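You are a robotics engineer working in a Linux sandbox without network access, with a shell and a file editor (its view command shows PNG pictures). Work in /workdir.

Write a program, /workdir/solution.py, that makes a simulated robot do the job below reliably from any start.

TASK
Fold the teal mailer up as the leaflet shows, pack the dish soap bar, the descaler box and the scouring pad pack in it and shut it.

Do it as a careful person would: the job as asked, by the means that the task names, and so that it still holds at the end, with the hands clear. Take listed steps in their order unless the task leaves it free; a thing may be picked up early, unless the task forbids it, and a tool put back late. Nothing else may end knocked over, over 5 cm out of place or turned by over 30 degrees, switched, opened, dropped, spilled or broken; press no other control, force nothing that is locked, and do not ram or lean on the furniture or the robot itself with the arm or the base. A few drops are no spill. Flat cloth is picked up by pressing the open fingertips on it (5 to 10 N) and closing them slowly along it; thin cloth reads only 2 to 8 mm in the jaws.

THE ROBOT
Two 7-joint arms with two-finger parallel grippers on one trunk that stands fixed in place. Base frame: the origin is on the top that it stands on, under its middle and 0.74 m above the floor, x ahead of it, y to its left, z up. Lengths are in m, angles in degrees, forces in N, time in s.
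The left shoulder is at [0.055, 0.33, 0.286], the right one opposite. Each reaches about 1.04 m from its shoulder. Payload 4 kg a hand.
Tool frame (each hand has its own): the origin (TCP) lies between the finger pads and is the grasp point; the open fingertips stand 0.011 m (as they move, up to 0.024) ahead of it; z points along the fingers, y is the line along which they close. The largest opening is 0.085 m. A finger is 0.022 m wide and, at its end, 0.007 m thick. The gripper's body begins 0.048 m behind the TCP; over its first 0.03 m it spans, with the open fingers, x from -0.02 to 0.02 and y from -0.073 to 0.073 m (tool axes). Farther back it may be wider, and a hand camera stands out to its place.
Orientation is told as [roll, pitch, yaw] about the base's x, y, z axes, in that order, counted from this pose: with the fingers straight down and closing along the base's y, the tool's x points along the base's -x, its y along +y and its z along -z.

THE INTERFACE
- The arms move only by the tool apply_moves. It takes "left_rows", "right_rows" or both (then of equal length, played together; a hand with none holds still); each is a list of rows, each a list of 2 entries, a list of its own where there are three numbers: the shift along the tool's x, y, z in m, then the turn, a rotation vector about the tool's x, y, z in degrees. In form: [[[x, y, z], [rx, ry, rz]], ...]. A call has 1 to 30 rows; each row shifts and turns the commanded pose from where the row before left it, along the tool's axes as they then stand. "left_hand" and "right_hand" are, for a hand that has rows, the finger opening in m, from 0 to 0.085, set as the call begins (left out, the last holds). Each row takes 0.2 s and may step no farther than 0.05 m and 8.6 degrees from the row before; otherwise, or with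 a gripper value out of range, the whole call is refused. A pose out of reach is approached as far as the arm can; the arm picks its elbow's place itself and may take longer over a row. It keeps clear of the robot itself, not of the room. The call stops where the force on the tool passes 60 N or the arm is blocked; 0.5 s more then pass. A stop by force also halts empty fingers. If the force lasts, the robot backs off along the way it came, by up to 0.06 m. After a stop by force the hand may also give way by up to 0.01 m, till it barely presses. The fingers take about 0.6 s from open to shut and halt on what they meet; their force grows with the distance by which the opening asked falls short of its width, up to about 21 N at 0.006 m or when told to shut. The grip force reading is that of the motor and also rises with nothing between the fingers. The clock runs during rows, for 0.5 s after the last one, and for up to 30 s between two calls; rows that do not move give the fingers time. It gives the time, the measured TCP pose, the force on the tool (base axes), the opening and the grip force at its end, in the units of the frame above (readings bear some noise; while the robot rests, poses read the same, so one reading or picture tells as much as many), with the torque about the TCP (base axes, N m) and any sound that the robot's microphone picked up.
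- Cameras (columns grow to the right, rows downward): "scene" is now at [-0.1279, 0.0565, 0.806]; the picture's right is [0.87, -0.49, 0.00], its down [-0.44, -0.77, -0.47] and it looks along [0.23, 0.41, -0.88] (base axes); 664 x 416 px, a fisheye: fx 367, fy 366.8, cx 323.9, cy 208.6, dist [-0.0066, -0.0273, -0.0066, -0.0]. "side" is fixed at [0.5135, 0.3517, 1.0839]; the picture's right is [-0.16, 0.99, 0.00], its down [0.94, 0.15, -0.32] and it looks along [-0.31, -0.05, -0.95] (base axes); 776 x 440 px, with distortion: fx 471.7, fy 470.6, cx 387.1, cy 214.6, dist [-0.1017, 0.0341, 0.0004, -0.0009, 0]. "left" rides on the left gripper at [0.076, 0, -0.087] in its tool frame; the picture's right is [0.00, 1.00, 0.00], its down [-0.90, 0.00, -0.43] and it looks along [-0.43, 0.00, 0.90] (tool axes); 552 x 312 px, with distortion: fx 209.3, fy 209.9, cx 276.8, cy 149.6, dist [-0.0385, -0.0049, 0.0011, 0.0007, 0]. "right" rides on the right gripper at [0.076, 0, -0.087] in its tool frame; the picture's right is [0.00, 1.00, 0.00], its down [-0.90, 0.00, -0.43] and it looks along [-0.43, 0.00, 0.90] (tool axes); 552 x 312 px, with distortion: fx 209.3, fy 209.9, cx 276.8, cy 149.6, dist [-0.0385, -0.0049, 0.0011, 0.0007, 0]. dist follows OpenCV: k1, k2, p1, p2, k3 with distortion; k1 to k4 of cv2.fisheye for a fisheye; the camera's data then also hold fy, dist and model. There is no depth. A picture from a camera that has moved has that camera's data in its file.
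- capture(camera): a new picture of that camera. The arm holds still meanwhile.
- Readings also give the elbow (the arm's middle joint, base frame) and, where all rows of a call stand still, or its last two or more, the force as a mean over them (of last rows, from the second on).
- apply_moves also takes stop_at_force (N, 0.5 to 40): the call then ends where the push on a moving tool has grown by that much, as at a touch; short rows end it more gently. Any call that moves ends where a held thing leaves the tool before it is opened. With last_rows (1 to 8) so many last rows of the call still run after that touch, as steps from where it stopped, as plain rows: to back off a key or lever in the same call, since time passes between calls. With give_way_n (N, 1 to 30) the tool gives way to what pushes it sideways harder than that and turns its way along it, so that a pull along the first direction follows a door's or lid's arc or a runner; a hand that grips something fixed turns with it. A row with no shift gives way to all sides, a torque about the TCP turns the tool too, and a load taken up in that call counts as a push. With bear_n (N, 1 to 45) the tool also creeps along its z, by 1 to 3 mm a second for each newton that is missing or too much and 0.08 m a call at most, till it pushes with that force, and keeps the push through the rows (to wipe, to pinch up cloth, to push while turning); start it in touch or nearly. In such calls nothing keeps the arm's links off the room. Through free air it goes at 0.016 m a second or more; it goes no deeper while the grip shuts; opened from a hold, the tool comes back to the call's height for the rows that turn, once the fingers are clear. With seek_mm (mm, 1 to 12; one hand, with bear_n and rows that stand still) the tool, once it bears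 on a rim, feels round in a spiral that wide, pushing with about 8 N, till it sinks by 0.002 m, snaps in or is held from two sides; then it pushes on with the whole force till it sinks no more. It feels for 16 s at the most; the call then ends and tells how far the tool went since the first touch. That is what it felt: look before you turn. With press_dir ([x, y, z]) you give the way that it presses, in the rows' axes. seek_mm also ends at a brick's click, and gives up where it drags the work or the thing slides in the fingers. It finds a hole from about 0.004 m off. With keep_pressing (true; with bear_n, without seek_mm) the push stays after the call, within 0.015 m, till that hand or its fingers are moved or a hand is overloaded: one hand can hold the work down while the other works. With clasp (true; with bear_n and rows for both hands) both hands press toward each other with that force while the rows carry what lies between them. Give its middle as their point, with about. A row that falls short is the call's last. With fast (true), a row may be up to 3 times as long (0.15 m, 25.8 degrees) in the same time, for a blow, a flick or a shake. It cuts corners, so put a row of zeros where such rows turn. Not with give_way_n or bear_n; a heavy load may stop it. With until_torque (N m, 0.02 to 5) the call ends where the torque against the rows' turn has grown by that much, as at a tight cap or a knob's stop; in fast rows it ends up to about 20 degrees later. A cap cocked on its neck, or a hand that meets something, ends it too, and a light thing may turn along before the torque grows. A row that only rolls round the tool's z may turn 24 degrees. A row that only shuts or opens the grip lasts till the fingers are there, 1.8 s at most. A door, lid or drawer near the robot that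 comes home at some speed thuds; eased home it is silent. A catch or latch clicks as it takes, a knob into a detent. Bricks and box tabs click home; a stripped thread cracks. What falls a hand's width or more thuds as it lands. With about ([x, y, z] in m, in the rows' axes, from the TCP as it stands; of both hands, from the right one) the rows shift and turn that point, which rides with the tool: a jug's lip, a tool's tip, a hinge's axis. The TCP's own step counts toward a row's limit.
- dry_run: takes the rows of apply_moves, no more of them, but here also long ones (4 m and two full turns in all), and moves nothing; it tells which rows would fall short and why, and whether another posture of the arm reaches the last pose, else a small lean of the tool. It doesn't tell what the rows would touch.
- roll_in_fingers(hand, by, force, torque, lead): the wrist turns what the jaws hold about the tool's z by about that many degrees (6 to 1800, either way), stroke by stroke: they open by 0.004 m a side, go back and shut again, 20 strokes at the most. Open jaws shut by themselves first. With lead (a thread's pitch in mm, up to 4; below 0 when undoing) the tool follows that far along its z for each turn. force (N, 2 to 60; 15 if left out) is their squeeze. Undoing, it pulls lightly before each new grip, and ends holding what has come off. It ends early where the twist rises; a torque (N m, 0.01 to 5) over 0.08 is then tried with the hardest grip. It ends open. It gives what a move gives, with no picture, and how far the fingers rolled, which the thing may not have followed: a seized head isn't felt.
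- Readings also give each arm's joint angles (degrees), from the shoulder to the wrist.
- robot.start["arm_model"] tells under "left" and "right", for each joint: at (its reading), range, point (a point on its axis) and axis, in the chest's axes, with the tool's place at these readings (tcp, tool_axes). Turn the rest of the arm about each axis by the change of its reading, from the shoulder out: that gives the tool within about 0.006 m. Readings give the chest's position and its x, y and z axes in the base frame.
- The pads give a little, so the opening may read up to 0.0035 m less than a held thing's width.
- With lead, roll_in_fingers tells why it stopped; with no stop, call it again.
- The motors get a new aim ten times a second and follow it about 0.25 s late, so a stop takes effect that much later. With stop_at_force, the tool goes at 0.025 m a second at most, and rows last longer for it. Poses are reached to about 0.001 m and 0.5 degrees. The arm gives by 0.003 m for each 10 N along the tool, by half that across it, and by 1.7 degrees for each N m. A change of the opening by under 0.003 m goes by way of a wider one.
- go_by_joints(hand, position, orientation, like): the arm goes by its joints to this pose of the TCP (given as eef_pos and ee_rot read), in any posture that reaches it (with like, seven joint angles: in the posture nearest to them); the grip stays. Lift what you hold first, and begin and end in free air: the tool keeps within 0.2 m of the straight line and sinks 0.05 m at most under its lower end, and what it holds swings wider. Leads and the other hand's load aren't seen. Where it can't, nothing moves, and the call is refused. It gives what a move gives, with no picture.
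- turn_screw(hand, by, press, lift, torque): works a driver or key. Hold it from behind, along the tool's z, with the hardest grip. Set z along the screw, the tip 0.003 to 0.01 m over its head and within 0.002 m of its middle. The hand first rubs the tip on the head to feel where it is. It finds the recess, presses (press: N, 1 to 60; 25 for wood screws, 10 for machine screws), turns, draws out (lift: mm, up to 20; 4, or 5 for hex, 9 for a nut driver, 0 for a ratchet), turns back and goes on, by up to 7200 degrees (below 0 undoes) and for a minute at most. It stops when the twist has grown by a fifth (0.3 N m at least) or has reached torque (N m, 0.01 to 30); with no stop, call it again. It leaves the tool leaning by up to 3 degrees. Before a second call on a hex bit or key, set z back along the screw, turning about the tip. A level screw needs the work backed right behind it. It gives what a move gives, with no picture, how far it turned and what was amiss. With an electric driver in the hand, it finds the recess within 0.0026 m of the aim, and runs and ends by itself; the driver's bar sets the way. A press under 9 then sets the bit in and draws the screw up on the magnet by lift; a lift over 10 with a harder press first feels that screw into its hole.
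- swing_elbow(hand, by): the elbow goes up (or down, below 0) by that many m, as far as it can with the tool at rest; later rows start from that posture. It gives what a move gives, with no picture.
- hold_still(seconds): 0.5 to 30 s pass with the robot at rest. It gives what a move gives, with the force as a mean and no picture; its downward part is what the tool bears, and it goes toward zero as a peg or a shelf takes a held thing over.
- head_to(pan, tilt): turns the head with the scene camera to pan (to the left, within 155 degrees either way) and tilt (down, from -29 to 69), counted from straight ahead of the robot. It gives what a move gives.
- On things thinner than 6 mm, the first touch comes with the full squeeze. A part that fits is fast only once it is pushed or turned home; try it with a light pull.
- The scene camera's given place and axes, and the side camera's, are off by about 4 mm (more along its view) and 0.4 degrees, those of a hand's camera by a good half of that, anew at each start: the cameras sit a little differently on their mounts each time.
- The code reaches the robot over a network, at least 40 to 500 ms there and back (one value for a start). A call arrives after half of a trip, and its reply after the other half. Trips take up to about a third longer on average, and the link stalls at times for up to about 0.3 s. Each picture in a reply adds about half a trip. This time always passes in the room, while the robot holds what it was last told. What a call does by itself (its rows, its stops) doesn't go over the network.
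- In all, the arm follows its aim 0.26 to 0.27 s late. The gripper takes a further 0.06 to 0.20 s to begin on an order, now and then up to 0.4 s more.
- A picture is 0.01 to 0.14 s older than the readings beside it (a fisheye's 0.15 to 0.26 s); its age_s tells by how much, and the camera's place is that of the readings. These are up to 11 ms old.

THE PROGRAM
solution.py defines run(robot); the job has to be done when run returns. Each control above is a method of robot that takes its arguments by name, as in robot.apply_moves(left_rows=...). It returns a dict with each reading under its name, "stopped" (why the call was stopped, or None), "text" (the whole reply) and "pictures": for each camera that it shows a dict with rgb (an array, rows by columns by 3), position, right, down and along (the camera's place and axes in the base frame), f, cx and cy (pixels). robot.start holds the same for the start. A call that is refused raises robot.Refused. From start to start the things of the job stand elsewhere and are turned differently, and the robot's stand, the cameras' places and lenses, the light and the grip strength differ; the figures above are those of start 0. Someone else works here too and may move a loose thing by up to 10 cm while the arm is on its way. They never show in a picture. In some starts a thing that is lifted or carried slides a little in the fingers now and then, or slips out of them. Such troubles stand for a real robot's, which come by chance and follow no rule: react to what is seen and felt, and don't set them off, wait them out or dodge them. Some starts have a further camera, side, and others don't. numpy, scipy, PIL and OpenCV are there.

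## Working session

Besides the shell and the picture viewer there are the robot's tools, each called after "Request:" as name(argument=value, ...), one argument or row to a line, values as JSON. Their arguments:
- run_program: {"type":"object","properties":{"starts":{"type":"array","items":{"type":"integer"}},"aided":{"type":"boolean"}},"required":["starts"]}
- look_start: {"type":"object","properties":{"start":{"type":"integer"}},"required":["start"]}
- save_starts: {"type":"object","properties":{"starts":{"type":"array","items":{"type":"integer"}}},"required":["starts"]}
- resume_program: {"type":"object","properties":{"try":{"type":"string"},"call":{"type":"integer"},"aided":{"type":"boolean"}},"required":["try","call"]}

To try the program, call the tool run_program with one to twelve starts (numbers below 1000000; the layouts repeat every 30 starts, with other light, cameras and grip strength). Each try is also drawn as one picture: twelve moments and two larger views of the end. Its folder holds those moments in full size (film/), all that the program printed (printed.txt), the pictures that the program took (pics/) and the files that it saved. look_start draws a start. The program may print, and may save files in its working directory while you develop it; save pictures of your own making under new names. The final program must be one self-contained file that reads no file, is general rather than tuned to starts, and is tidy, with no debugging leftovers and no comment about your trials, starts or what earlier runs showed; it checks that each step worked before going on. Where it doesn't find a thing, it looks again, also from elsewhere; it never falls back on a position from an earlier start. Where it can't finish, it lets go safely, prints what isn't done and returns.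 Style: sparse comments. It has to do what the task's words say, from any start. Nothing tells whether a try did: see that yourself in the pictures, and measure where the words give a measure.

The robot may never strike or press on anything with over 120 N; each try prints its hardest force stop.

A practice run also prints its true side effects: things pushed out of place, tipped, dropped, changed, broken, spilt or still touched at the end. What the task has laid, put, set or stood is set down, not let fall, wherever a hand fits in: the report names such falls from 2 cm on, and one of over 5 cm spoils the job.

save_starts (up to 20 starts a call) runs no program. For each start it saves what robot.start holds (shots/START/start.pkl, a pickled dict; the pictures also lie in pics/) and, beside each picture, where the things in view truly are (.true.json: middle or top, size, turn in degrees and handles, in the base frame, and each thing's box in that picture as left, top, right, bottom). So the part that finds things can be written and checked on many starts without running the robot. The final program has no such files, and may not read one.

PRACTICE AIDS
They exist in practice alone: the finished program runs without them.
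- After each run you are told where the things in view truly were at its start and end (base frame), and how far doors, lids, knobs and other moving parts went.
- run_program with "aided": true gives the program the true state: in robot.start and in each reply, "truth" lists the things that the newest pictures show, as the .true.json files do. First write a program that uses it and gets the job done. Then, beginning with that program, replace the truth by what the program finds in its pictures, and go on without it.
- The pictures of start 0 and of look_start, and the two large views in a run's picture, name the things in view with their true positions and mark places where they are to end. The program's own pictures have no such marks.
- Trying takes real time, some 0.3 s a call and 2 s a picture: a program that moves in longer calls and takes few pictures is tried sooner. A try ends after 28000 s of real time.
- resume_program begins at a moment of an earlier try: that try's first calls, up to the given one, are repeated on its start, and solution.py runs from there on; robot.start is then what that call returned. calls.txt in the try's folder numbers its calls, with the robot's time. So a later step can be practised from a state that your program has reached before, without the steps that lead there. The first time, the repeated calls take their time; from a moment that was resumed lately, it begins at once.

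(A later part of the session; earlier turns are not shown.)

Request:
run_program(
  starts=[61,63,65,68,71,73,76,79,81,82,86,89],
  aided=true,
)

```text
start 61: the program ran to its end; ended at 647 s after 395 calls; force stops 0; side effects: none; picture: runs/062_start61/film.png
truly, at the start (base frame, m): teal mailer middle [0.279, -0.274, 0.002], turned 102.0 degrees; dish soap bar middle [0.232, 0.183, 0.009], turned -85.0 degrees; teal mailer inside top [0.275, -0.274, 0.003], turned 102.0 degrees; descaler box middle [0.013, 0.23, 0.008], turned 3.0 degrees; scouring pad pack middle [0.205, 0.041, 0.008], turned 57.0 degrees; teal mailer left front ear middle [0.388, -0.366, 0.002], turned to -0.0 degrees (shut 90.0, open 0.0); teal mailer front wall middle [0.365, -0.255, 0.002], turned to -0.0 degrees (shut 90.0, open 0.0); teal mailer left outer wall middle [0.306, -0.401, 0.002], turned to -0.0 degrees (shut 90.0, open 0.0); teal mailer left wall top middle [0.314, -0.44, 0.002], turned to 0.0 degrees (shut 90.0, open 0.0); teal mailer left inner wall middle [0.323, -0.478, 0.002], turned to 0.0 degrees (shut 90.0, open 0.0); union nut middle [0.36, 0.07, 0.013], turned 92.0 degrees; teal mailer right front ear middle [0.34, -0.144, 0.002], turned to -0.0 degrees (shut 90.0, open 0.0); teal mailer left back ear middle [0.217, -0.403, 0.002], turned to 0.0 degrees (shut 90.0, open 0.0); teal mailer right inner wall middle [0.234, -0.069, 0.002], turned to 0.0 degrees (shut 90.0, open 0.0); teal mailer back wall middle [0.191, -0.292, 0.002], turned to -0.0 degrees (shut 90.0, open 0.0); teal mailer right wall top middle [0.243, -0.107, 0.002], turned to 0.0 degrees (shut 90.0, open 0.0)
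truly, at the end (base frame, m): teal mailer middle [0.749, -0.414, -0.637], turned -162.0 degrees; dish soap bar middle [0.232, 0.183, 0.009], turned -85.0 degrees; teal mailer inside top [0.748, -0.41, -0.636], turned -162.0 degrees; descaler box middle [0.013, 0.23, 0.008], turned 3.0 degrees; scouring pad pack middle [0.205, 0.041, 0.008], turned 57.0 degrees; union nut middle [0.36, 0.07, 0.013], turned 92.0 degrees
truly, parts that move: teal mailer left front ear turns from 90 (shut) to 0 (open) degrees: -0 at the start, -25.5 to -0 on the way, -8.3 at the end; teal mailer front wall turns from 90 (shut) to 0 (open) degrees: -0 at the start, -0 to 146.2 on the way, 83 at the end; teal mailer left outer wall turns from 90 (shut) to 0 (open) degrees: -0 at the start, -6.2 to 5.4 on the way, 0.6 at the end; teal mailer left wall top turns from 90 (shut) to 0 (open) degrees: 0 at the start, 0 to 6 on the way, 0.8 at the end; teal mailer left inner wall turns from 90 (shut) to 0 (open) degrees: 0 at the start, 0 to 0.9 on the way, 0.9 at the end; teal mailer right front ear turns from 90 (shut) to 0 (open) degrees: -0 at the start, -25.5 to 157.9 on the way, 87.3 at the end; teal mailer left back ear turns from 90 (shut) to 0 (open) degrees: 0 at the start, -22.4 to 0.2 on the way, -4.3 at the end; teal mailer right inner wall turns from 90 (shut) to 0 (open) degrees: 0 at the start, 0 to 122.4 on the way, 72.1 at the end

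start 63: the program ran to its end; ended at 1108 s after 583 calls; force stops 0; side effects: sink parcel is still touched; sink parcel right side is still touched; sink parcel right inner is still touched; picture: runs/062_start63/film.png
truly, at the start (base frame, m): teal mailer middle [0.344, -0.399, 0.002], turned 102.0 degrees; dish soap bar middle [0.196, 0.122, 0.009], turned 137.0 degrees; teal mailer inside top [0.34, -0.399, 0.003], turned 102.0 degrees; descaler box middle [0.27, 0.299, 0.008], turned 84.0 degrees; scouring pad pack middle [0.06, -0.121, 0.008], turned 62.0 degrees; teal mailer left wall top middle [0.38, -0.565, 0.002], turned to 0.0 degrees (shut 90.0, open 0.0); teal mailer left inner wall middle [0.388, -0.603, 0.002], turned to 0.0 degrees (shut 90.0, open 0.0); teal mailer left front ear middle [0.453, -0.491, 0.002], turned to -0.0 degrees (shut 90.0, open 0.0); teal mailer left outer wall middle [0.371, -0.526, 0.002], turned to -0.0 degrees (shut 90.0, open 0.0); teal mailer left back ear middle [0.282, -0.528, 0.002], turned to 0.0 degrees (shut 90.0, open 0.0); union nut middle [0.41, 0.07, 0.013], turned 92.0 degrees; teal mailer front wall middle [0.431, -0.38, 0.002], turned to -0.0 degrees (shut 90.0, open 0.0); teal mailer right front ear middle [0.406, -0.27, 0.002], turned to -0.0 degrees (shut 90.0, open 0.0); teal mailer back wall middle [0.257, -0.417, 0.002], turned to -0.0 degrees (shut 90.0, open 0.0); teal mailer right inner wall middle [0.301, -0.194, 0.002], turned to 0.0 degrees (shut 90.0, open 0.0); teal mailer left lid wing middle [0.195, -0.542, 0.002], turned to 0.0 degrees (shut 90.0, open 0.0)
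truly, at the end (base frame, m): teal mailer middle [0.306, -0.333, 0.284], turned 126.0 degrees; dish soap bar middle [0.196, 0.122, 0.009], turned 137.0 degrees; teal mailer inside top [0.303, -0.335, 0.284], turned 126.0 degrees; descaler box middle [0.27, 0.299, 0.008], turned 84.0 degrees; scouring pad pack middle [0.12, -0.111, 0.008], turned 30.0 degrees; teal mailer right wall top middle [0.26, -0.298, 0.41], turned to -43.1 degrees (shut 90.0, open 0.0); teal mailer right inner wall middle [0.276, -0.322, 0.392], turned to 149.3 degrees (shut 90.0, open 0.0); teal mailer right outer wall middle [0.262, -0.286, 0.373], turned to 72.0 degrees (shut 90.0, open 0.0); teal mailer right front ear middle [0.298, -0.281, 0.374], turned to 86.9 degrees (shut 90.0, open 0.0); teal mailer right back ear middle [0.222, -0.32, 0.362], turned to 78.3 degrees (shut 90.0, open 0.0); teal mailer back wall middle [0.247, -0.384, 0.293], turned to 57.0 degrees (shut 90.0, open 0.0); teal mailer right lid wing middle [0.143, -0.355, 0.34], turned to -60.0 degrees (shut 90.0, open 0.0); teal mailer lid middle [0.189, -0.433, 0.302], turned to -58.9 degrees (shut 90.0, open 0.0); teal mailer front wall middle [0.361, -0.329, 0.323], turned to 83.4 degrees (shut 90.0, open 0.0); teal mailer tuck flap middle [0.116, -0.465, 0.279], turned to -8.9 degrees (shut 90.0, open 0.0); teal mailer left back ear middle [0.299, -0.456, 0.224], turned to -5.9 degrees (shut 90.0, open 0.0)
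truly, parts that move: teal mailer left wall top turns from 90 (shut) to 0 (open) degrees: 0 at the start, 0 to 4.1 on the way, 0.3 at the end; teal mailer left inner wall turns from 90 (shut) to 0 (open) degrees: 0 at the start, 0 to 0.3 on the way, 0.1 at the end; teal mailer left front ear turns from 90 (shut) to 0 (open) degrees: -0 at the start, -31.1 to -0 on the way, -12.6 at the end; teal mailer left outer wall turns from 90 (shut) to 0 (open) degrees: -0 at the start, -5 to 5.7 on the way, 0.6 at the end; teal mailer left back ear turns from 90 (shut) to 0 (open) degrees: 0 at the start, -22.5 to 0.3 on the way, -5.9 at the end; teal mailer front wall turns from 90 (shut) to 0 (open) degrees: -0 at the start, -0 to 148.2 on the way, 83.4 at the end; teal mailer right front ear turns from 90 (shut) to 0 (open) degrees: -0 at the start, -31.1 to 157.8 on the way, 86.9 at the end; teal mailer back wall turns from 90 (shut) to 0 (open) degrees: -0 at the start, -0 to 146.5 on the way, 57 at the end

start 65: the program ran to its end; ended at 1107 s after 608 calls; force stops 0; side effects: none; picture: runs/062_start65/film.png
truly, at the start (base frame, m): teal mailer middle [0.253, -0.268, 0.002], turned 106.0 degrees; dish soap bar middle [0.139, 0.244, 0.009], turned -168.0 degrees; teal mailer inside top [0.249, -0.269, 0.003], turned 106.0 degrees; descaler box middle [0.12, 0.099, 0.008], turned 17.0 degrees; scouring pad pack middle [0.274, 0.078, 0.008], turned -145.0 degrees; union nut middle [0.36, 0.07, 0.013], turned 92.0 degrees; teal mailer left front ear middle [0.369, -0.353, 0.002], turned to -0.0 degrees (shut 90.0, open 0.0); teal mailer left inner wall middle [0.311, -0.469, 0.002], turned to 0.0 degrees (shut 90.0, open 0.0);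 teal mailer left wall top middle [0.3, -0.431, 0.002], turned to 0.0 degrees (shut 90.0, open 0.0); teal mailer left outer wall middle [0.289, -0.393, 0.002], turned to -0.0 degrees (shut 90.0, open 0.0); teal mailer front wall middle [0.338, -0.243, 0.002], turned to -0.0 degrees (shut 90.0, open 0.0); teal mailer left back ear middle [0.2, -0.401, 0.002], turned to 0.0 degrees (shut 90.0, open 0.0); teal mailer right front ear middle [0.306, -0.135, 0.002], turned to -0.0 degrees (shut 90.0, open 0.0); teal mailer right inner wall middle [0.195, -0.067, 0.002], turned to 0.0 degrees (shut 90.0, open 0.0); teal mailer right wall top middle [0.206, -0.105, 0.002], turned to 0.0 degrees (shut 90.0, open 0.0); teal mailer back wall middle [0.167, -0.293, 0.002], turned to -0.0 degrees (shut 90.0, open 0.0)
truly, at the end (base frame, m): teal mailer middle [0.264, -0.423, 0.002], turned -66.0 degrees; dish soap bar middle [0.139, 0.244, 0.009], turned -168.0 degrees; teal mailer inside top [0.267, -0.422, 0.003], turned -66.0 degrees; descaler box middle [0.12, 0.099, 0.008], turned 17.0 degrees; scouring pad pack middle [0.274, 0.078, 0.008], turned -145.0 degrees; teal mailer lid middle [0.369, -0.376, 0.102], turned to -35.5 degrees (shut 90.0, open 0.0); teal mailer left lid wing middle [0.324, -0.277, 0.101], turned to 0.1 degrees (shut 90.0, open 0.0); teal mailer right inner wall middle [0.307, -0.52, 0.079], turned to 73.7 degrees (shut 90.0, open 0.0); teal mailer tuck flap middle [0.436, -0.347, 0.129], turned to -43.2 degrees (shut 90.0, open 0.0); teal mailer right lid wing middle [0.419, -0.451, 0.08], turned to -76.0 degrees (shut 90.0, open 0.0); teal mailer right wall top middle [0.32, -0.55, 0.062], turned to 32.0 degrees (shut 90.0, open 0.0); teal mailer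 right back ear middle [0.338, -0.488, 0.042], turned to 91.0 degrees (shut 90.0, open 0.0); teal mailer right front ear middle [0.27, -0.521, 0.039], turned to 84.6 degrees (shut 90.0, open 0.0); teal mailer back wall middle [0.322, -0.397, 0.036], turned to 72.4 degrees (shut 90.0, open 0.0); teal mailer right outer wall middle [0.311, -0.529, 0.03], turned to 51.5 degrees (shut 90.0, open 0.0); teal mailer front wall middle [0.212, -0.447, 0.037], turned to 82.7 degrees (shut 90.0, open 0.0)
truly, parts that move: teal mailer left front ear turns from 90 (shut) to 0 (open) degrees: -0 at the start, -25.5 to -0 on the way, -3.7 at the end; teal mailer left inner wall turns from 90 (shut) to 0 (open) degrees: 0 at the start, 0 to 0.2 on the way, 0.1 at the end; teal mailer left wall top turns from 90 (shut) to 0 (open) degrees: 0 at the start, 0 to 8 on the way, 1.1 at the end; teal mailer left outer wall turns from 90 (shut) to 0 (open) degrees: -0 at the start, -8.7 to 6.4 on the way, -0 at the end; teal mailer front wall turns from 90 (shut) to 0 (open) degrees: -0 at the start, -0 to 146.1 on the way, 82.7 at the end; teal mailer left back ear turns from 90 (shut) to 0 (open) degrees: 0 at the start, -22.8 to 0.2 on the way, -5.5 at the end; teal mailer right front ear turns from 90 (shut) to 0 (open) degrees: -0 at the start, -25.5 to 157.7 on the way, 84.6 at the end; teal mailer right inner wall turns from 90 (shut) to 0 (open) degrees: 0 at the start, 0 to 123.2 on the way, 73.7 at the end

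start 68: the program ran to its end; ended at 177 s after 126 calls; force stops 0; side effects: none; picture: runs/062_start68/film.png
truly, at the start (base frame, m): teal mailer middle [0.044, -0.149, 0.002], turned 61.0 degrees; dish soap bar middle [0.304, 0.32, 0.009], turned -23.0 degrees; teal mailer inside top [0.04, -0.147, 0.003], turned 61.0 degrees; descaler box middle [0.286, 0.103, 0.008], turned 42.0 degrees; scouring pad pack middle [0.207, 0.23, 0.008], turned -132.0 degrees; union nut middle [0.375, 0.007, 0.013], turned 47.0 degrees; teal mailer right front ear middle [0.175, -0.093, 0.002], turned to -0.0 degrees (shut 90.0, open 0.0); teal mailer front wall middle [0.121, -0.192, 0.002], turned to 0.0 degrees (shut 90.0, open 0.0); teal mailer right inner wall middle [0.146, 0.033, 0.002], turned to 0.0 degrees (shut 90.0, open 0.0); teal mailer right wall top middle [0.127, -0.001, 0.002], turned to 0.0 degrees (shut 90.0, open 0.0); teal mailer right outer wall middle [0.107, -0.035, 0.002], turned to -0.0 degrees (shut 90.0, open 0.0)
truly, at the end (base frame, m): teal mailer middle [0.101, -0.17, 0.002], turned 61.0 degrees; dish soap bar middle [0.33, 0.4, 0.009], turned 0.0 degrees; teal mailer inside top [0.097, -0.168, 0.003], turned 61.0 degrees; descaler box middle [0.48, 0.279, 0.008], turned -60.0 degrees; scouring pad pack middle [0.239, 0.219, 0.008], turned -180.0 degrees; teal mailer right front ear middle [0.232, -0.114, 0.002], turned to 0.0 degrees (shut 90.0, open 0.0); teal mailer right outer wall middle [0.164, -0.056, 0.002], turned to 0.0 degrees (shut 90.0, open 0.0); teal mailer right wall top middle [0.183, -0.022, 0.002], turned to 0.0 degrees (shut 90.0, open 0.0); teal mailer front wall middle [0.178, -0.213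, 0.002], turned to 0.1 degrees (shut 90.0, open 0.0); teal mailer right inner wall middle [0.202, 0.013, 0.002], turned to 0.0 degrees (shut 90.0, open 0.0); union nut middle [0.375, 0.007, 0.013], turned 47.0 degrees; teal mailer right back ear middle [0.079, -0.029, 0.002], turned to 0.0 degrees (shut 90.0, open 0.0); teal mailer back wall middle [0.023, -0.127, 0.002], turned to -0.0 degrees (shut 90.0, open 0.0); teal mailer left front ear middle [0.123, -0.312, 0.002], turned to 0.0 degrees (shut 90.0, open 0.0); teal mailer left outer wall middle [0.038, -0.284, 0.002], turned to 0.0 degrees (shut 90.0, open 0.0); teal mailer right lid wing middle [0.0, 0.01, 0.002], turned to 0.0 degrees (shut 90.0, open 0.0)
truly, parts that move: teal mailer right front ear turns from 90 (shut) to 0 (open) degrees: -0 at the start, -0 to -0 on the way, 0 at the end; teal mailer front wall turns from 90 (shut) to 0 (open) degrees: 0 at the start, 0 to 0.1 on the way, 0.1 at the end; teal mailer right inner wall turns from 90 (shut) to 0 (open) degrees: 0 at the start, 0 to 0 on the way, 0 at the end; teal mailer right wall top turns from 90 (shut) to 0 (open) degrees: 0 at the start, 0 to 0 on the way, 0 at the end; teal mailer right outer wall turns from 90 (shut) to 0 (open) degrees: -0 at the start, -0 to -0 on the way, 0 at the end; teal mailer right back ear turns from 90 (shut) to 0 (open) degrees: -0 at the start, -0 to -0 on the way, 0 at the end; teal mailer back wall turns from 90 (shut) to 0 (open) degrees: 0 at the start, 0 to 0 on the way, -0 at the end; teal mailer left front ear turns from 90 (shut) to 0 (open) degrees: -0 at the start, -0 to -0 on the way, 0 at the end

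start 71: the program ran to its end; ended at 1540 s after 773 calls; force stops 0; side effects: none; picture: runs/062_start71/film.png
truly, at the start (base frame, m): teal mailer middle [0.269, -0.382, 0.002], turned 48.0 degrees; dish soap bar middle [0.038, 0.229, 0.009], turned 174.0 degrees; teal mailer inside top [0.266, -0.379, 0.003], turned 48.0 degrees; descaler box middle [0.281, 0.327, 0.008], turned 180.0 degrees; scouring pad pack middle [0.217, 0.173, 0.008], turned 14.0 degrees; union nut middle [0.36, 0.07, 0.013], turned 92.0 degrees; teal mailer right front ear middle [0.41, -0.357, 0.002], turned to -0.0 degrees (shut 90.0, open 0.0); teal mailer front wall middle [0.335, -0.442, 0.002], turned to -0.0 degrees (shut 90.0, open 0.0); teal mailer right inner wall middle [0.41, -0.227, 0.002], turned to 0.0 degrees (shut 90.0, open 0.0); teal mailer right outer wall middle [0.356, -0.286, 0.002], turned to -0.0 degrees (shut 90.0, open 0.0); teal mailer right wall top middle [0.383, -0.256, 0.002], turned to 0.0 degrees (shut 90.0, open 0.0); teal mailer right lid wing middle [0.212, -0.183, 0.002], turned to 0.0 degrees (shut 90.0, open 0.0); teal mailer right back ear middle [0.28, -0.239, 0.002], turned to 0.0 degrees (shut 90.0, open 0.0); teal mailer left front ear middle [0.258, -0.525, 0.002], turned to -0.0 degrees (shut 90.0, open 0.0); teal mailer back wall middle [0.203, -0.322, 0.002], turned to -0.0 degrees (shut 90.0, open 0.0); teal mailer left outer wall middle [0.182, -0.478, 0.002], turned to -0.0 degrees (shut 90.0, open 0.0)
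truly, at the end (base frame, m): teal mailer middle [0.3, -0.139, 0.002], turned -104.0 degrees; dish soap bar middle [0.302, -0.14, 0.012], turned -14.0 degrees; teal mailer inside top [0.304, -0.14, 0.003], turned -104.0 degrees; descaler box middle [0.3, -0.14, 0.028], turned -14.0 degrees; scouring pad pack middle [0.3, -0.139, 0.044], turned -14.0 degrees; teal mailer right wall top middle [0.279, -0.227, 0.075], turned to 78.5 degrees (shut 90.0, open 0.0); teal mailer lid middle [0.3, -0.139, 0.073], turned to 90.7 degrees (shut 90.0, open 0.0); teal mailer back wall middle [0.35, -0.151, 0.038], turned to 91.0 degrees (shut 90.0, open 0.0); teal mailer right lid wing middle [0.282, -0.219, 0.046], turned to 89.5 degrees (shut 90.0, open 0.0); teal mailer right back ear middle [0.307, -0.233, 0.036], turned to 89.5 degrees (shut 90.0, open 0.0); teal mailer right inner wall middle [0.28, -0.223, 0.04], turned to 100.8 degrees (shut 90.0, open 0.0); teal mailer right outer wall middle [0.278, -0.23, 0.038], turned to 89.7 degrees (shut 90.0, open 0.0); teal mailer left wall top middle [0.321, -0.051, 0.075], turned to 80.2 degrees (shut 90.0, open 0.0); teal mailer right front ear middle [0.25, -0.22, 0.037], turned to 89.5 degrees (shut 90.0, open 0.0); teal mailer left lid wing middle [0.321, -0.06, 0.046], turned to 90.8 degrees (shut 90.0, open 0.0); teal mailer tuck flap middle [0.251, -0.127, 0.038], turned to 89.0 degrees (shut 90.0, open 0.0)
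truly, parts that move: teal mailer right front ear turns from 90 (shut) to 0 (open) degrees: -0 at the start, -29.7 to 156.9 on the way, 89.5 at the end; teal mailer front wall turns from 90 (shut) to 0 (open) degrees: -0 at the start, -0 to 147.9 on the way, 89.2 at the end; teal mailer right inner wall turns from 90 (shut) to 0 (open) degrees: 0 at the start, 0 to 119 on the way, 100.8 at the end; teal mailer right outer wall turns from 90 (shut) to 0 (open) degrees: -0 at the start, -0.1 to 90.3 on the way, 89.7 at the end; teal mailer right wall top turns from 90 (shut) to 0 (open) degrees: 0 at the start, 0 to 81 on the way, 78.5 at the end; teal mailer right lid wing turns from 90 (shut) to 0 (open) degrees: 0 at the start, 0 to 158.3 on the way, 89.5 at the end; teal mailer right back ear turns from 90 (shut) to 0 (open) degrees: 0 at the start, -22.4 to 149.1 on the way, 89.5 at the end; teal mailer left front ear turns from 90 (shut) to 0 (open) degrees: -0 at the start, -29.7 to 157.5 on the way, 89.5 at the end

start 73: the program ran to its end; ended at 822 s after 451 calls; force stops 0; side effects: none; picture: runs/062_start73/film.png
truly, at the start (base frame, m): teal mailer middle [0.289, -0.324, 0.002], turned 123.0 degrees; dish soap bar middle [0.022, 0.213, 0.009], turned -39.0 degrees; teal mailer inside top [0.286, -0.326, 0.003], turned 123.0 degrees; descaler box middle [0.243, 0.236, 0.008], turned -63.0 degrees; scouring pad pack middle [0.144, -0.031, 0.008], turned -109.0 degrees; teal mailer left inner wall middle [0.403, -0.5, 0.002], turned to 0.0 degrees (shut 90.0, open 0.0); teal mailer left wall top middle [0.381, -0.467, 0.002], turned to 0.0 degrees (shut 90.0, open 0.0); teal mailer left outer wall middle [0.36, -0.433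, 0.002], turned to -0.0 degrees (shut 90.0, open 0.0); teal mailer left front ear middle [0.424, -0.372, 0.002], turned to -0.0 degrees (shut 90.0, open 0.0); union nut middle [0.36, 0.07, 0.013], turned 92.0 degrees; teal mailer left back ear middle [0.277, -0.467, 0.002], turned to 0.0 degrees (shut 90.0, open 0.0); teal mailer left lid wing middle [0.201, -0.511, 0.002], turned to 0.0 degrees (shut 90.0, open 0.0); teal mailer front wall middle [0.363, -0.276, 0.002], turned to -0.0 degrees (shut 90.0, open 0.0); teal mailer back wall middle [0.214, -0.373, 0.002], turned to -0.0 degrees (shut 90.0, open 0.0); teal mailer right front ear middle [0.301, -0.182, 0.002], turned to -0.0 degrees (shut 90.0, open 0.0)
truly, at the end (base frame, m): teal mailer middle [0.277, -0.317, 0.031], turned -46.0 degrees; dish soap bar middle [0.022, 0.213, 0.009], turned -39.0 degrees; teal mailer inside top [0.28, -0.314, 0.03], turned -46.0 degrees; descaler box middle [0.243, 0.236, 0.008], turned -63.0 degrees; scouring pad pack middle [0.144, -0.031, 0.008], turned -109.0 degrees; teal mailer lid middle [0.388, -0.209, 0.051], turned to -24.7 degrees (shut 90.0, open 0.0); teal mailer right front ear middle [0.337, -0.386, 0.078], turned to 87.0 degrees (shut 90.0, open 0.0); teal mailer front wall middle [0.259, -0.335, 0.091], turned to 86.2 degrees (shut 90.0, open 0.0); teal mailer tuck flap middle [0.434, -0.163, 0.031], turned to -72.0 degrees (shut 90.0, open 0.0); teal mailer left lid wing middle [0.311, -0.132, 0.052], turned to 0.1 degrees (shut 90.0, open 0.0); teal mailer right inner wall middle [0.384, -0.363, 0.095], turned to 70.7 degrees (shut 90.0, open 0.0); teal mailer right lid wing middle [0.453, -0.27, 0.025], turned to -74.2 degrees (shut 90.0, open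 0.0); teal mailer right wall top middle [0.399, -0.393, 0.08], turned to 34.5 degrees (shut 90.0, open 0.0); teal mailer right outer wall middle [0.37, -0.389, 0.054], turned to 50.7 degrees (shut 90.0, open 0.0); teal mailer back wall middle [0.33, -0.265, 0.022], turned to 68.2 degrees (shut 90.0, open 0.0); teal mailer right back ear middle [0.385, -0.341, 0.04], turned to 84.1 degrees (shut 90.0, open 0.0)
truly, parts that move: teal mailer left inner wall turns from 90 (shut) to 0 (open) degrees: 0 at the start, 0 to 0 on the way, -0 at the end; teal mailer left wall top turns from 90 (shut) to 0 (open) degrees: 0 at the start, 0 to 7.4 on the way, 0.1 at the end; teal mailer left outer wall turns from 90 (shut) to 0 (open) degrees: -0 at the start, -8.9 to 6.8 on the way, 0.5 at the end; teal mailer left front ear turns from 90 (shut) to 0 (open) degrees: -0 at the start, -36.5 to -0 on the way, -15.2 at the end; teal mailer left back ear turns from 90 (shut) to 0 (open) degrees: 0 at the start, -21.8 to 0.1 on the way, -4.6 at the end; teal mailer left lid wing turns from 90 (shut) to 0 (open) degrees: 0 at the start, 0 to 0.2 on the way, 0.1 at the end; teal mailer front wall turns from 90 (shut) to 0 (open) degrees: -0 at the start, -0 to 149.5 on the way, 86.2 at the end; teal mailer back wall turns from 90 (shut) to 0 (open) degrees: -0 at the start, -0 to 146.2 on the way, 68.2 at the end

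start 76: the program ran to its end; ended at 1034 s after 610 calls; force stops 0; side effects: none; picture: runs/062_start76/film.png
truly, at the start (base frame, m): teal mailer middle [0.106, -0.12, 0.002], turned 50.0 degrees; dish soap bar middle [0.097, 0.098, 0.01], turned -8.0 degrees; teal mailer inside top [0.103, -0.117, 0.003], turned 50.0 degrees; descaler box middle [0.47, 0.266, 0.008], turned -131.0 degrees; scouring pad pack middle [0.292, 0.259, 0.008], turned 127.0 degrees; union nut middle [0.375, 0.007, 0.013], turned 47.0 degrees; teal mailer right front ear middle [0.246, -0.089, 0.002], turned to -0.0 degrees (shut 90.0, open 0.0); teal mailer right inner wall middle [0.241, 0.04, 0.002], turned to 0.0 degrees (shut 90.0, open 0.0); teal mailer right wall top middle [0.215, 0.01, 0.002], turned to 0.0 degrees (shut 90.0, open 0.0); teal mailer right outer wall middle [0.19, -0.02, 0.002], turned to -0.0 degrees (shut 90.0, open 0.0); teal mailer front wall middle [0.174, -0.177, 0.002], turned to -0.0 degrees (shut 90.0, open 0.0)
truly, at the end (base frame, m): teal mailer middle [0.238, -0.086, 0.002], turned 167.0 degrees; dish soap bar middle [0.39, 0.37, 0.009], turned -90.0 degrees; teal mailer inside top [0.237, -0.09, 0.003], turned 167.0 degrees; descaler box middle [0.47, 0.266, 0.008], turned -131.0 degrees; scouring pad pack middle [0.292, 0.259, 0.008], turned 127.0 degrees; teal mailer tuck flap middle [0.217, -0.173, 0.206], turned to -7.2 degrees (shut 90.0, open 0.0); teal mailer left lid wing middle [0.327, -0.181, 0.123], turned to 0.3 degrees (shut 90.0, open 0.0); teal mailer lid middle [0.221, -0.156, 0.124], turned to -0.3 degrees (shut 90.0, open 0.0); teal mailer left front ear middle [0.334, -0.075, 0.039], turned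 to 87.6 degrees (shut 90.0, open 0.0); teal mailer left back ear middle [0.318, -0.142, 0.04], turned to 87.0 degrees (shut 90.0, open 0.0); teal mailer right lid wing middle [0.115, -0.131, 0.123], turned to 0.1 degrees (shut 90.0, open 0.0); teal mailer front wall middle [0.251, -0.031, 0.037], turned to 83.2 degrees (shut 90.0, open 0.0); teal mailer back wall middle [0.224, -0.143, 0.038], turned to 81.1 degrees (shut 90.0, open 0.0); teal mailer right inner wall middle [0.136, -0.062, 0.077], turned to 71.6 degrees (shut 90.0, open 0.0); teal mailer left outer wall middle [0.364, -0.117, 0.002], turned to 0.0 degrees (shut 90.0, open 0.0); teal mailer right front ear middle [0.157, -0.032, 0.039], turned to 86.2 degrees (shut 90.0, open 0.0)
truly, parts that move: teal mailer right front ear turns from 90 (shut) to 0 (open) degrees: -0 at the start, -27.9 to 159.4 on the way, 86.2 at the end; teal mailer right inner wall turns from 90 (shut) to 0 (open) degrees: 0 at the start, 0 to 119.6 on the way, 71.6 at the end; teal mailer right wall top turns from 90 (shut) to 0 (open) degrees: 0 at the start, 0 to 78.7 on the way, 37.7 at the end; teal mailer right outer wall turns from 90 (shut) to 0 (open) degrees: -0 at the start, -1.8 to 90.3 on the way, 51.5 at the end; teal mailer front wall turns from 90 (shut) to 0 (open) degrees: -0 at the start, -0 to 147.1 on the way, 83.2 at the end; teal mailer right back ear turns from 90 (shut) to 0 (open) degrees: 0 at the start, -6.9 to 152.8 on the way, 88 at the end; teal mailer right lid wing turns from 90 (shut) to 0 (open) degrees: -0 at the start, -0 to 0.2 on the way, 0.1 at the end; teal mailer back wall turns from 90 (shut) to 0 (open) degrees: -0 at the start, -0 to 146.3 on the way, 81.1 at the end

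start 79: the program ran to its end; ended at 948 s after 509 calls; force stops 0; side effects: none; picture: runs/062_start79/film.png
truly, at the start (base frame, m): teal mailer middle [0.218, -0.295, 0.002], turned 102.0 degrees; dish soap bar middle [0.022, 0.173, 0.009], turned 93.0 degrees; teal mailer inside top [0.215, -0.295, 0.003], turned 102.0 degrees; descaler box middle [0.234, 0.261, 0.008], turned -163.0 degrees; scouring pad pack middle [0.142, 0.171, 0.008], turned 172.0 degrees; union nut middle [0.31, 0.17, 0.013], turned 92.0 degrees; teal mailer left front ear middle [0.328, -0.386, 0.002], turned to -0.0 degrees (shut 90.0, open 0.0); teal mailer front wall middle [0.305, -0.276, 0.002], turned to -0.0 degrees (shut 90.0, open 0.0); teal mailer left wall top middle [0.255, -0.46, 0.002], turned to 0.0 degrees (shut 90.0, open 0.0); teal mailer left outer wall middle [0.246, -0.422, 0.002], turned to -0.0 degrees (shut 90.0, open 0.0); teal mailer left inner wall middle [0.263, -0.499, 0.002], turned to 0.0 degrees (shut 90.0, open 0.0); teal mailer right front ear middle [0.28, -0.165, 0.002], turned to -0.0 degrees (shut 90.0, open 0.0); teal mailer right inner wall middle [0.174, -0.09, 0.002], turned to 0.0 degrees (shut 90.0, open 0.0); teal mailer left back ear middle [0.157, -0.424, 0.002], turned to 0.0 degrees (shut 90.0, open 0.0); teal mailer right wall top middle [0.182, -0.129, 0.002], turned to 0.0 degrees (shut 90.0, open 0.0); teal mailer right outer wall middle [0.191, -0.168, 0.002], turned to -0.0 degrees (shut 90.0, open 0.0)
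truly, at the end (base frame, m): teal mailer middle [0.329, -0.197, 0.002], turned 44.0 degrees; dish soap bar middle [0.022, 0.173, 0.009], turned 93.0 degrees; teal mailer inside top [0.327, -0.194, 0.003], turned 44.0 degrees; descaler box middle [0.234, 0.261, 0.008], turned -163.0 degrees; scouring pad pack middle [0.142, 0.171, 0.008], turned 172.0 degrees; teal mailer left front ear middle [0.291, -0.319, 0.036], turned to -11.3 degrees (shut 90.0, open 0.0); teal mailer front wall middle [0.369, -0.238, 0.038], turned to 84.0 degrees (shut 90.0, open 0.0); teal mailer left lid wing middle [0.2, -0.22, 0.123], turned to 0.1 degrees (shut 90.0, open 0.0); teal mailer lid middle [0.278, -0.144, 0.124], turned to 0.2 degrees (shut 90.0, open 0.0); teal mailer left back ear middle [0.206, -0.232, 0.036], turned to -6.3 degrees (shut 90.0, open 0.0); teal mailer tuck flap middle [0.264, -0.129, 0.205], turned to -9.4 degrees (shut 90.0, open 0.0); teal mailer back wall middle [0.288, -0.155, 0.038], turned to 79.8 degrees (shut 90.0, open 0.0); teal mailer left outer wall middle [0.236, -0.288, 0.002], turned to -0.0 degrees (shut 90.0, open 0.0); teal mailer left wall top middle [0.207, -0.315, 0.002], turned to 0.3 degrees (shut 90.0, open 0.0); teal mailer right inner wall middle [0.405, -0.124, 0.076], turned to 74.2 degrees (shut 90.0, open 0.0); teal mailer right front ear middle [0.418, -0.158, 0.039], turned to 88.0 degrees (shut 90.0, open 0.0)
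truly, parts that move: teal mailer left front ear turns from 90 (shut) to 0 (open) degrees: -0 at the start, -30.2 to -0 on the way, -11.3 at the end; teal mailer front wall turns from 90 (shut) to 0 (open) degrees: -0 at the start, -0 to 148 on the way, 84 at the end; teal mailer left wall top turns from 90 (shut) to 0 (open) degrees: 0 at the start, 0 to 6.2 on the way, 0.3 at the end; teal mailer left outer wall turns from 90 (shut) to 0 (open) degrees: -0 at the start, -8.2 to 5.5 on the way, -0 at the end; teal mailer left inner wall turns from 90 (shut) to 0 (open) degrees: 0 at the start, 0 to 0.3 on the way, 0.3 at the end; teal mailer right front ear turns from 90 (shut) to 0 (open) degrees: -0 at the start, -30.2 to 158.7 on the way, 88 at the end; teal mailer right inner wall turns from 90 (shut) to 0 (open) degrees: 0 at the start, 0 to 123.3 on the way, 74.2 at the end; teal mailer left back ear turns from 90 (shut) to 0 (open) degrees: 0 at the start, -22.3 to 0.1 on the way, -6.3 at the end

start 81: the program ran to its end; ended at 609 s after 326 calls; force stops 0; side effects: sink parcel on the floor; picture: runs/062_start81/film.png
truly, at the start (base frame, m): teal mailer middle [0.26, -0.245, 0.002], turned 99.0 degrees; dish soap bar middle [0.245, 0.291, 0.009], turned 48.0 degrees; teal mailer inside top [0.256, -0.245, 0.003], turned 99.0 degrees; descaler box middle [0.269, 0.174, 0.008], turned 153.0 degrees; scouring pad pack middle [0.101, -0.006, 0.008], turned -87.0 degrees; teal mailer left front ear middle [0.365, -0.342, 0.002], turned to -0.0 degrees (shut 90.0, open 0.0); teal mailer front wall middle [0.348, -0.23, 0.002], turned to -0.0 degrees (shut 90.0, open 0.0); teal mailer left outer wall middle [0.282, -0.373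, 0.002], turned to -0.0 degrees (shut 90.0, open 0.0); teal mailer left wall top middle [0.288, -0.412, 0.002], turned to 0.0 degrees (shut 90.0, open 0.0); teal mailer left inner wall middle [0.295, -0.451, 0.002], turned to 0.0 degrees (shut 90.0, open 0.0); union nut middle [0.36, 0.07, 0.013], turned 92.0 degrees; teal mailer left back ear middle [0.193, -0.371, 0.002], turned to 0.0 degrees (shut 90.0, open 0.0); teal mailer right front ear middle [0.328, -0.118, 0.002], turned to -0.0 degrees (shut 90.0, open 0.0); teal mailer back wall middle [0.172, -0.259, 0.002], turned to -0.0 degrees (shut 90.0, open 0.0); teal mailer right outer wall middle [0.239, -0.116, 0.002], turned to -0.0 degrees (shut 90.0, open 0.0); teal mailer left lid wing middle [0.105, -0.381, 0.002], turned to 0.0 degrees (shut 90.0, open 0.0)
truly, at the end (base frame, m): teal mailer middle [0.763, -0.159, -0.684], turned -36.0 degrees; dish soap bar middle [0.245, 0.291, 0.009], turned 48.0 degrees; teal mailer inside top [0.763, -0.16, -0.68], turned -36.0 degrees; descaler box middle [0.269, 0.174, 0.008], turned 153.0 degrees; scouring pad pack middle [0.101, -0.006, 0.008], turned -87.0 degrees; union nut middle [0.36, 0.07, 0.013], turned 92.0 degrees
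truly, parts that move: teal mailer left front ear turns from 90 (shut) to 0 (open) degrees: -0 at the start, -30.8 to -0 on the way, -11.8 at the end; teal mailer front wall turns from 90 (shut) to 0 (open) degrees: -0 at the start, -0 to 148.2 on the way, 84.4 at the end; teal mailer left outer wall turns from 90 (shut) to 0 (open) degrees: -0 at the start, -8.3 to 6.8 on the way, 0.3 at the end; teal mailer left wall top turns from 90 (shut) to 0 (open) degrees: 0 at the start, 0 to 6.6 on the way, 0 at the end; teal mailer left inner wall turns from 90 (shut) to 0 (open) degrees: 0 at the start, 0 to 1.3 on the way, 1.3 at the end; teal mailer left back ear turns from 90 (shut) to 0 (open) degrees: 0 at the start, -22.5 to 0.3 on the way, -6.7 at the end; teal mailer right front ear turns from 90 (shut) to 0 (open) degrees: -0 at the start, -30.8 to 157.4 on the way, 88.3 at the end; teal mailer back wall turns from 90 (shut) to 0 (open) degrees: -0 at the start, -0 to 146.5 on the way, 91.6 at the end

start 82: the program ran to its end; ended at 972 s after 554 calls; force stops 0; side effects: sink parcel front is still touched; picture: runs/062_start82/film.png
truly, at the start (base frame, m): teal mailer middle [0.251, -0.236, 0.002], turned 54.0 degrees; dish soap bar middle [0.164, 0.266, 0.009], turned 45.0 degrees; teal mailer inside top [0.248, -0.233, 0.003], turned 54.0 degrees; descaler box middle [0.298, 0.195, 0.008], turned -177.0 degrees; scouring pad pack middle [0.111, 0.104, 0.008], turned -36.0 degrees; union nut middle [0.36, 0.07, 0.013], turned 92.0 degrees; teal mailer right front ear middle [0.389, -0.196, 0.002], turned to -0.0 degrees (shut 90.0, open 0.0); teal mailer front wall middle [0.323, -0.288, 0.002], turned to -0.0 degrees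 (shut 90.0, open 0.0); teal mailer right inner wall middle [0.375, -0.067, 0.002], turned to 0.0 degrees (shut 90.0, open 0.0); teal mailer right wall top middle [0.352, -0.099, 0.002], turned to 0.0 degrees (shut 90.0, open 0.0); teal mailer left front ear middle [0.255, -0.379, 0.002], turned to -0.0 degrees (shut 90.0, open 0.0); teal mailer right outer wall middle [0.328, -0.131, 0.002], turned to -0.0 degrees (shut 90.0, open 0.0); teal mailer right back ear middle [0.248, -0.093, 0.002], turned to 0.0 degrees (shut 90.0, open 0.0); teal mailer right lid wing middle [0.174, -0.044, 0.002], turned to 0.0 degrees (shut 90.0, open 0.0)
truly, at the end (base frame, m): teal mailer middle [0.369, 0.272, 0.3], turned -16.0 degrees; dish soap bar middle [0.164, 0.266, 0.009], turned 45.0 degrees; teal mailer inside top [0.369, 0.275, 0.298], turned -16.0 degrees; descaler box middle [0.298, 0.195, 0.008], turned -177.0 degrees; scouring pad pack middle [0.111, 0.104, 0.008], turned -36.0 degrees; teal mailer left front ear middle [0.309, 0.259, 0.428], turned to -8.0 degrees (shut 90.0, open 0.0); teal mailer front wall middle [0.403, 0.236, 0.37], turned to 30.0 degrees (shut 90.0, open 0.0); teal mailer right front ear middle [0.483, 0.237, 0.322], turned to 87.5 degrees (shut 90.0, open 0.0); teal mailer left outer wall middle [0.262, 0.302, 0.368], turned to -0.4 degrees (shut 90.0, open 0.0); teal mailer right outer wall middle [0.479, 0.266, 0.251], turned to 49.0 degrees (shut 90.0, open 0.0); teal mailer left wall top middle [0.229, 0.311, 0.388], turned to 0.1 degrees (shut 90.0, open 0.0); teal mailer right wall top middle [0.514, 0.284, 0.252], turned to 39.4 degrees (shut 90.0, open 0.0); teal mailer right inner wall middle [0.493, 0.304, 0.276], turned to 72.2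 degrees (shut 90.0, open 0.0); teal mailer right back ear middle [0.451, 0.312, 0.233], turned to 81.7 degrees (shut 90.0, open 0.0); teal mailer left back ear middle [0.269, 0.363, 0.318], turned to -4.9 degrees (shut 90.0, open 0.0); teal mailer back wall middle [0.363, 0.339, 0.261], turned to 60.1 degrees (shut 90.0, open 0.0)
truly, parts that move: teal mailer right front ear turns from 90 (shut) to 0 (open) degrees: -0 at the start, -29.7 to 158.3 on the way, 87.5 at the end; teal mailer front wall turns from 90 (shut) to 0 (open) degrees: -0 at the start, -0 to 147.9 on the way, 30 at the end; teal mailer right inner wall turns from 90 (shut) to 0 (open) degrees: 0 at the start, 0 to 124.2 on the way, 72.2 at the end; teal mailer right wall top turns from 90 (shut) to 0 (open) degrees: 0 at the start, 0 to 71.9 on the way, 39.4 at the end; teal mailer left front ear turns from 90 (shut) to 0 (open) degrees: -0 at the start, -29.7 to -0 on the way, -8 at the end; teal mailer right outer wall turns from 90 (shut) to 0 (open) degrees: -0 at the start, -0.8 to 90.4 on the way, 49 at the end; teal mailer right back ear turns from 90 (shut) to 0 (open) degrees: 0 at the start, -22.8 to 149.8 on the way, 81.7 at the end; teal mailer right lid wing turns from 90 (shut) to 0 (open) degrees: 0 at the start, -140 to 0.1 on the way, -64.8 at the end

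start 86: the program ran to its end; ended at 791 s after 426 calls; force stops 0; side effects: none; picture: runs/062_start86/film.png
truly, at the start (base frame, m): teal mailer middle [0.258, -0.312, 0.002], turned 117.0 degrees; dish soap bar middle [0.238, 0.13, 0.009], turned 102.0 degrees; teal mailer inside top [0.255, -0.314, 0.003], turned 117.0 degrees; descaler box middle [0.283, 0.277, 0.008], turned -48.0 degrees; scouring pad pack middle [0.007, 0.231, 0.008], turned -176.0 degrees; teal mailer left front ear middle [0.387, -0.375, 0.002], turned to -0.0 degrees (shut 90.0, open 0.0); teal mailer front wall middle [0.338, -0.273, 0.002], turned to -0.0 degrees (shut 90.0, open 0.0); union nut middle [0.31, 0.12, 0.013], turned 92.0 degrees; teal mailer left outer wall middle [0.317, -0.429, 0.002], turned to -0.0 degrees (shut 90.0, open 0.0); teal mailer left wall top middle [0.334, -0.464, 0.002], turned to 0.0 degrees (shut 90.0, open 0.0); teal mailer right front ear middle [0.286, -0.172, 0.002], turned to -0.0 degrees (shut 90.0, open 0.0); teal mailer left inner wall middle [0.352, -0.499, 0.002], turned to 0.0 degrees (shut 90.0, open 0.0); teal mailer left back ear middle [0.231, -0.453, 0.002], turned to 0.0 degrees (shut 90.0, open 0.0); teal mailer right outer wall middle [0.2, -0.196, 0.002], turned to -0.0 degrees (shut 90.0, open 0.0); teal mailer back wall middle [0.179, -0.352, 0.002], turned to -0.0 degrees (shut 90.0, open 0.0); teal mailer right wall top middle [0.182, -0.161, 0.002], turned to 0.0 degrees (shut 90.0, open 0.0)
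truly, at the end (base frame, m): teal mailer middle [0.322, -0.19, 0.002], turned 54.0 degrees; dish soap bar middle [0.238, 0.13, 0.009], turned 102.0 degrees; teal mailer inside top [0.319, -0.187, 0.003], turned 54.0 degrees; descaler box middle [0.283, 0.277, 0.008], turned -48.0 degrees; scouring pad pack middle [0.007, 0.231, 0.008], turned -176.0 degrees; teal mailer right lid wing middle [0.33, -0.061, 0.124], turned to 0.1 degrees (shut 90.0, open 0.0); teal mailer tuck flap middle [0.252, -0.139, 0.206], turned to -12.1 degrees (shut 90.0, open 0.0); teal mailer right inner wall middle [0.383, -0.105, 0.076], turned to 71.8 degrees (shut 90.0, open 0.0); teal mailer right wall top middle [0.403, -0.077, 0.062], turned to 40.3 degrees (shut 90.0, open 0.0); teal mailer lid middle [0.266, -0.149, 0.124], turned to 0.3 degrees (shut 90.0, open 0.0); teal mailer right back ear middle [0.348, -0.095, 0.039], turned to 84.2 degrees (shut 90.0, open 0.0); teal mailer right outer wall middle [0.39, -0.096, 0.03], turned to 51.5 degrees (shut 90.0, open 0.0); teal mailer right front ear middle [0.402, -0.136, 0.039], turned to 88.3 degrees (shut 90.0, open 0.0); teal mailer back wall middle [0.276, -0.156, 0.038], turned to 82.1 degrees (shut 90.0, open 0.0); teal mailer front wall middle [0.368, -0.223, 0.038], turned to 84.0 degrees (shut 90.0, open 0.0); teal mailer left lid wing middle [0.202, -0.238, 0.124], turned to 0.3 degrees (shut 90.0, open 0.0)
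truly, parts that move: teal mailer left front ear turns from 90 (shut) to 0 (open) degrees: -0 at the start, -27.9 to -0 on the way, -10.4 at the end; teal mailer front wall turns from 90 (shut) to 0 (open) degrees: -0 at the start, -0 to 147.3 on the way, 84 at the end; teal mailer left outer wall turns from 90 (shut) to 0 (open) degrees: -0 at the start, -8.1 to 5.4 on the way, 0.4 at the end; teal mailer left wall top turns from 90 (shut) to 0 (open) degrees: 0 at the start, 0 to 7.4 on the way, 0.7 at the end; teal mailer right front ear turns from 90 (shut) to 0 (open) degrees: -0 at the start, -27.9 to 157.3 on the way, 88.3 at the end; teal mailer left inner wall turns from 90 (shut) to 0 (open) degrees: 0 at the start, 0 to 0.5 on the way, 0.4 at the end; teal mailer left back ear turns from 90 (shut) to 0 (open) degrees: 0 at the start, -22.2 to 0.4 on the way, -6.5 at the end; teal mailer right outer wall turns from 90 (shut) to 0 (open) degrees: -0 at the start, -3.1 to 90.3 on the way, 51.5 at the end

start 89: the program ran to its end; ended at 1626 s after 845 calls; force stops 0; side effects: none; picture: runs/062_start89/film.png
truly, at the start (base frame, m): teal mailer middle [0.244, -0.182, 0.002], turned 80.0 degrees; dish soap bar middle [0.152, 0.531, 0.009], turned -152.0 degrees; teal mailer inside top [0.24, -0.182, 0.003], turned 80.0 degrees; descaler box middle [0.275, 0.366, 0.008], turned 33.0 degrees; scouring pad pack middle [0.04, 0.232, 0.008], turned 11.0 degrees; teal mailer right front ear middle [0.35, -0.086, 0.002], turned to -0.0 degrees (shut 90.0, open 0.0); teal mailer right inner wall middle [0.28, 0.023, 0.002], turned to 0.0 degrees (shut 90.0, open 0.0); teal mailer right wall top middle [0.273, -0.015, 0.002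], turned to 0.0 degrees (shut 90.0, open 0.0); teal mailer right outer wall middle [0.266, -0.054, 0.002], turned to -0.0 degrees (shut 90.0, open 0.0); teal mailer front wall middle [0.332, -0.198, 0.002], turned to -0.0 degrees (shut 90.0, open 0.0); teal mailer right back ear middle [0.177, -0.056, 0.002], turned to 0.0 degrees (shut 90.0, open 0.0); union nut middle [0.31, 0.22, 0.013], turned 92.0 degrees; teal mailer back wall middle [0.156, -0.167, 0.002], turned to -0.0 degrees (shut 90.0, open 0.0); teal mailer right lid wing middle [0.09, -0.045, 0.002], turned to 0.0 degrees (shut 90.0, open 0.0); teal mailer left front ear middle [0.311, -0.309, 0.002], turned to -0.0 degrees (shut 90.0, open 0.0); teal mailer lid middle [0.07, -0.152, 0.002], turned to -0.0 degrees (shut 90.0, open 0.0)
truly, at the end (base frame, m): teal mailer middle [0.34, -0.264, 0.002], turned 86.0 degrees; dish soap bar middle [0.152, 0.531, 0.009], turned -152.0 degrees; teal mailer inside top [0.336, -0.264, 0.003], turned 86.0 degrees; descaler box middle [0.275, 0.366, 0.008], turned 33.0 degrees; scouring pad pack middle [0.04, 0.232, 0.008], turned 11.0 degrees; teal mailer right wall top middle [0.346, -0.174, 0.075], turned to 78.6 degrees (shut 90.0, open 0.0); teal mailer right front ear middle [0.375, -0.176, 0.036], turned to 89.5 degrees (shut 90.0, open 0.0); teal mailer right inner wall middle [0.346, -0.178, 0.04], turned to 100.7 degrees (shut 90.0, open 0.0); teal mailer right outer wall middle [0.346, -0.171, 0.038], turned to 89.7 degrees (shut 90.0, open 0.0); teal mailer right lid wing middle [0.244, -0.148, 0.098], turned to 0.0 degrees (shut 90.0, open 0.0); teal mailer right back ear middle [0.313, -0.172, 0.039], turned to 89.5 degrees (shut 90.0, open 0.0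); teal mailer front wall middle [0.392, -0.268, 0.038], turned to 90.3 degrees (shut 90.0, open 0.0); teal mailer lid middle [0.236, -0.257, 0.098], turned to -56.1 degrees (shut 90.0, open 0.0); teal mailer tuck flap middle [0.197, -0.254, 0.155], turned to 72.1 degrees (shut 90.0, open 0.0); teal mailer back wall middle [0.284, -0.26, 0.038], turned to 84.4 degrees (shut 90.0, open 0.0); teal mailer left wall top middle [0.334, -0.354, 0.075], turned to 79.9 degrees (shut 90.0, open 0.0)
truly, parts that move: teal mailer right front ear turns from 90 (shut) to 0 (open) degrees: -0 at the start, -27.9 to 158.8 on the way, 89.5 at the end; teal mailer right inner wall turns from 90 (shut) to 0 (open) degrees: 0 at the start, 0 to 123.7 on the way, 100.7 at the end; teal mailer right wall top turns from 90 (shut) to 0 (open) degrees: 0 at the start, 0 to 80.3 on the way, 78.6 at the end; teal mailer right outer wall turns from 90 (shut) to 0 (open) degrees: -0 at the start, -0 to 90.4 on the way, 89.7 at the end; teal mailer front wall turns from 90 (shut) to 0 (open) degrees: -0 at the start, -0 to 147.3 on the way, 90.3 at the end; teal mailer right back ear turns from 90 (shut) to 0 (open) degrees: 0 at the start, -22.2 to 148.6 on the way, 89.5 at the end; teal mailer back wall turns from 90 (shut) to 0 (open) degrees: -0 at the start, -0 to 146.5 on the way, 84.4 at the end; teal mailer right lid wing turns from 90 (shut) to 0 (open) degrees: 0 at the start, 0 to 0.1 on the way, 0 at the end
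```

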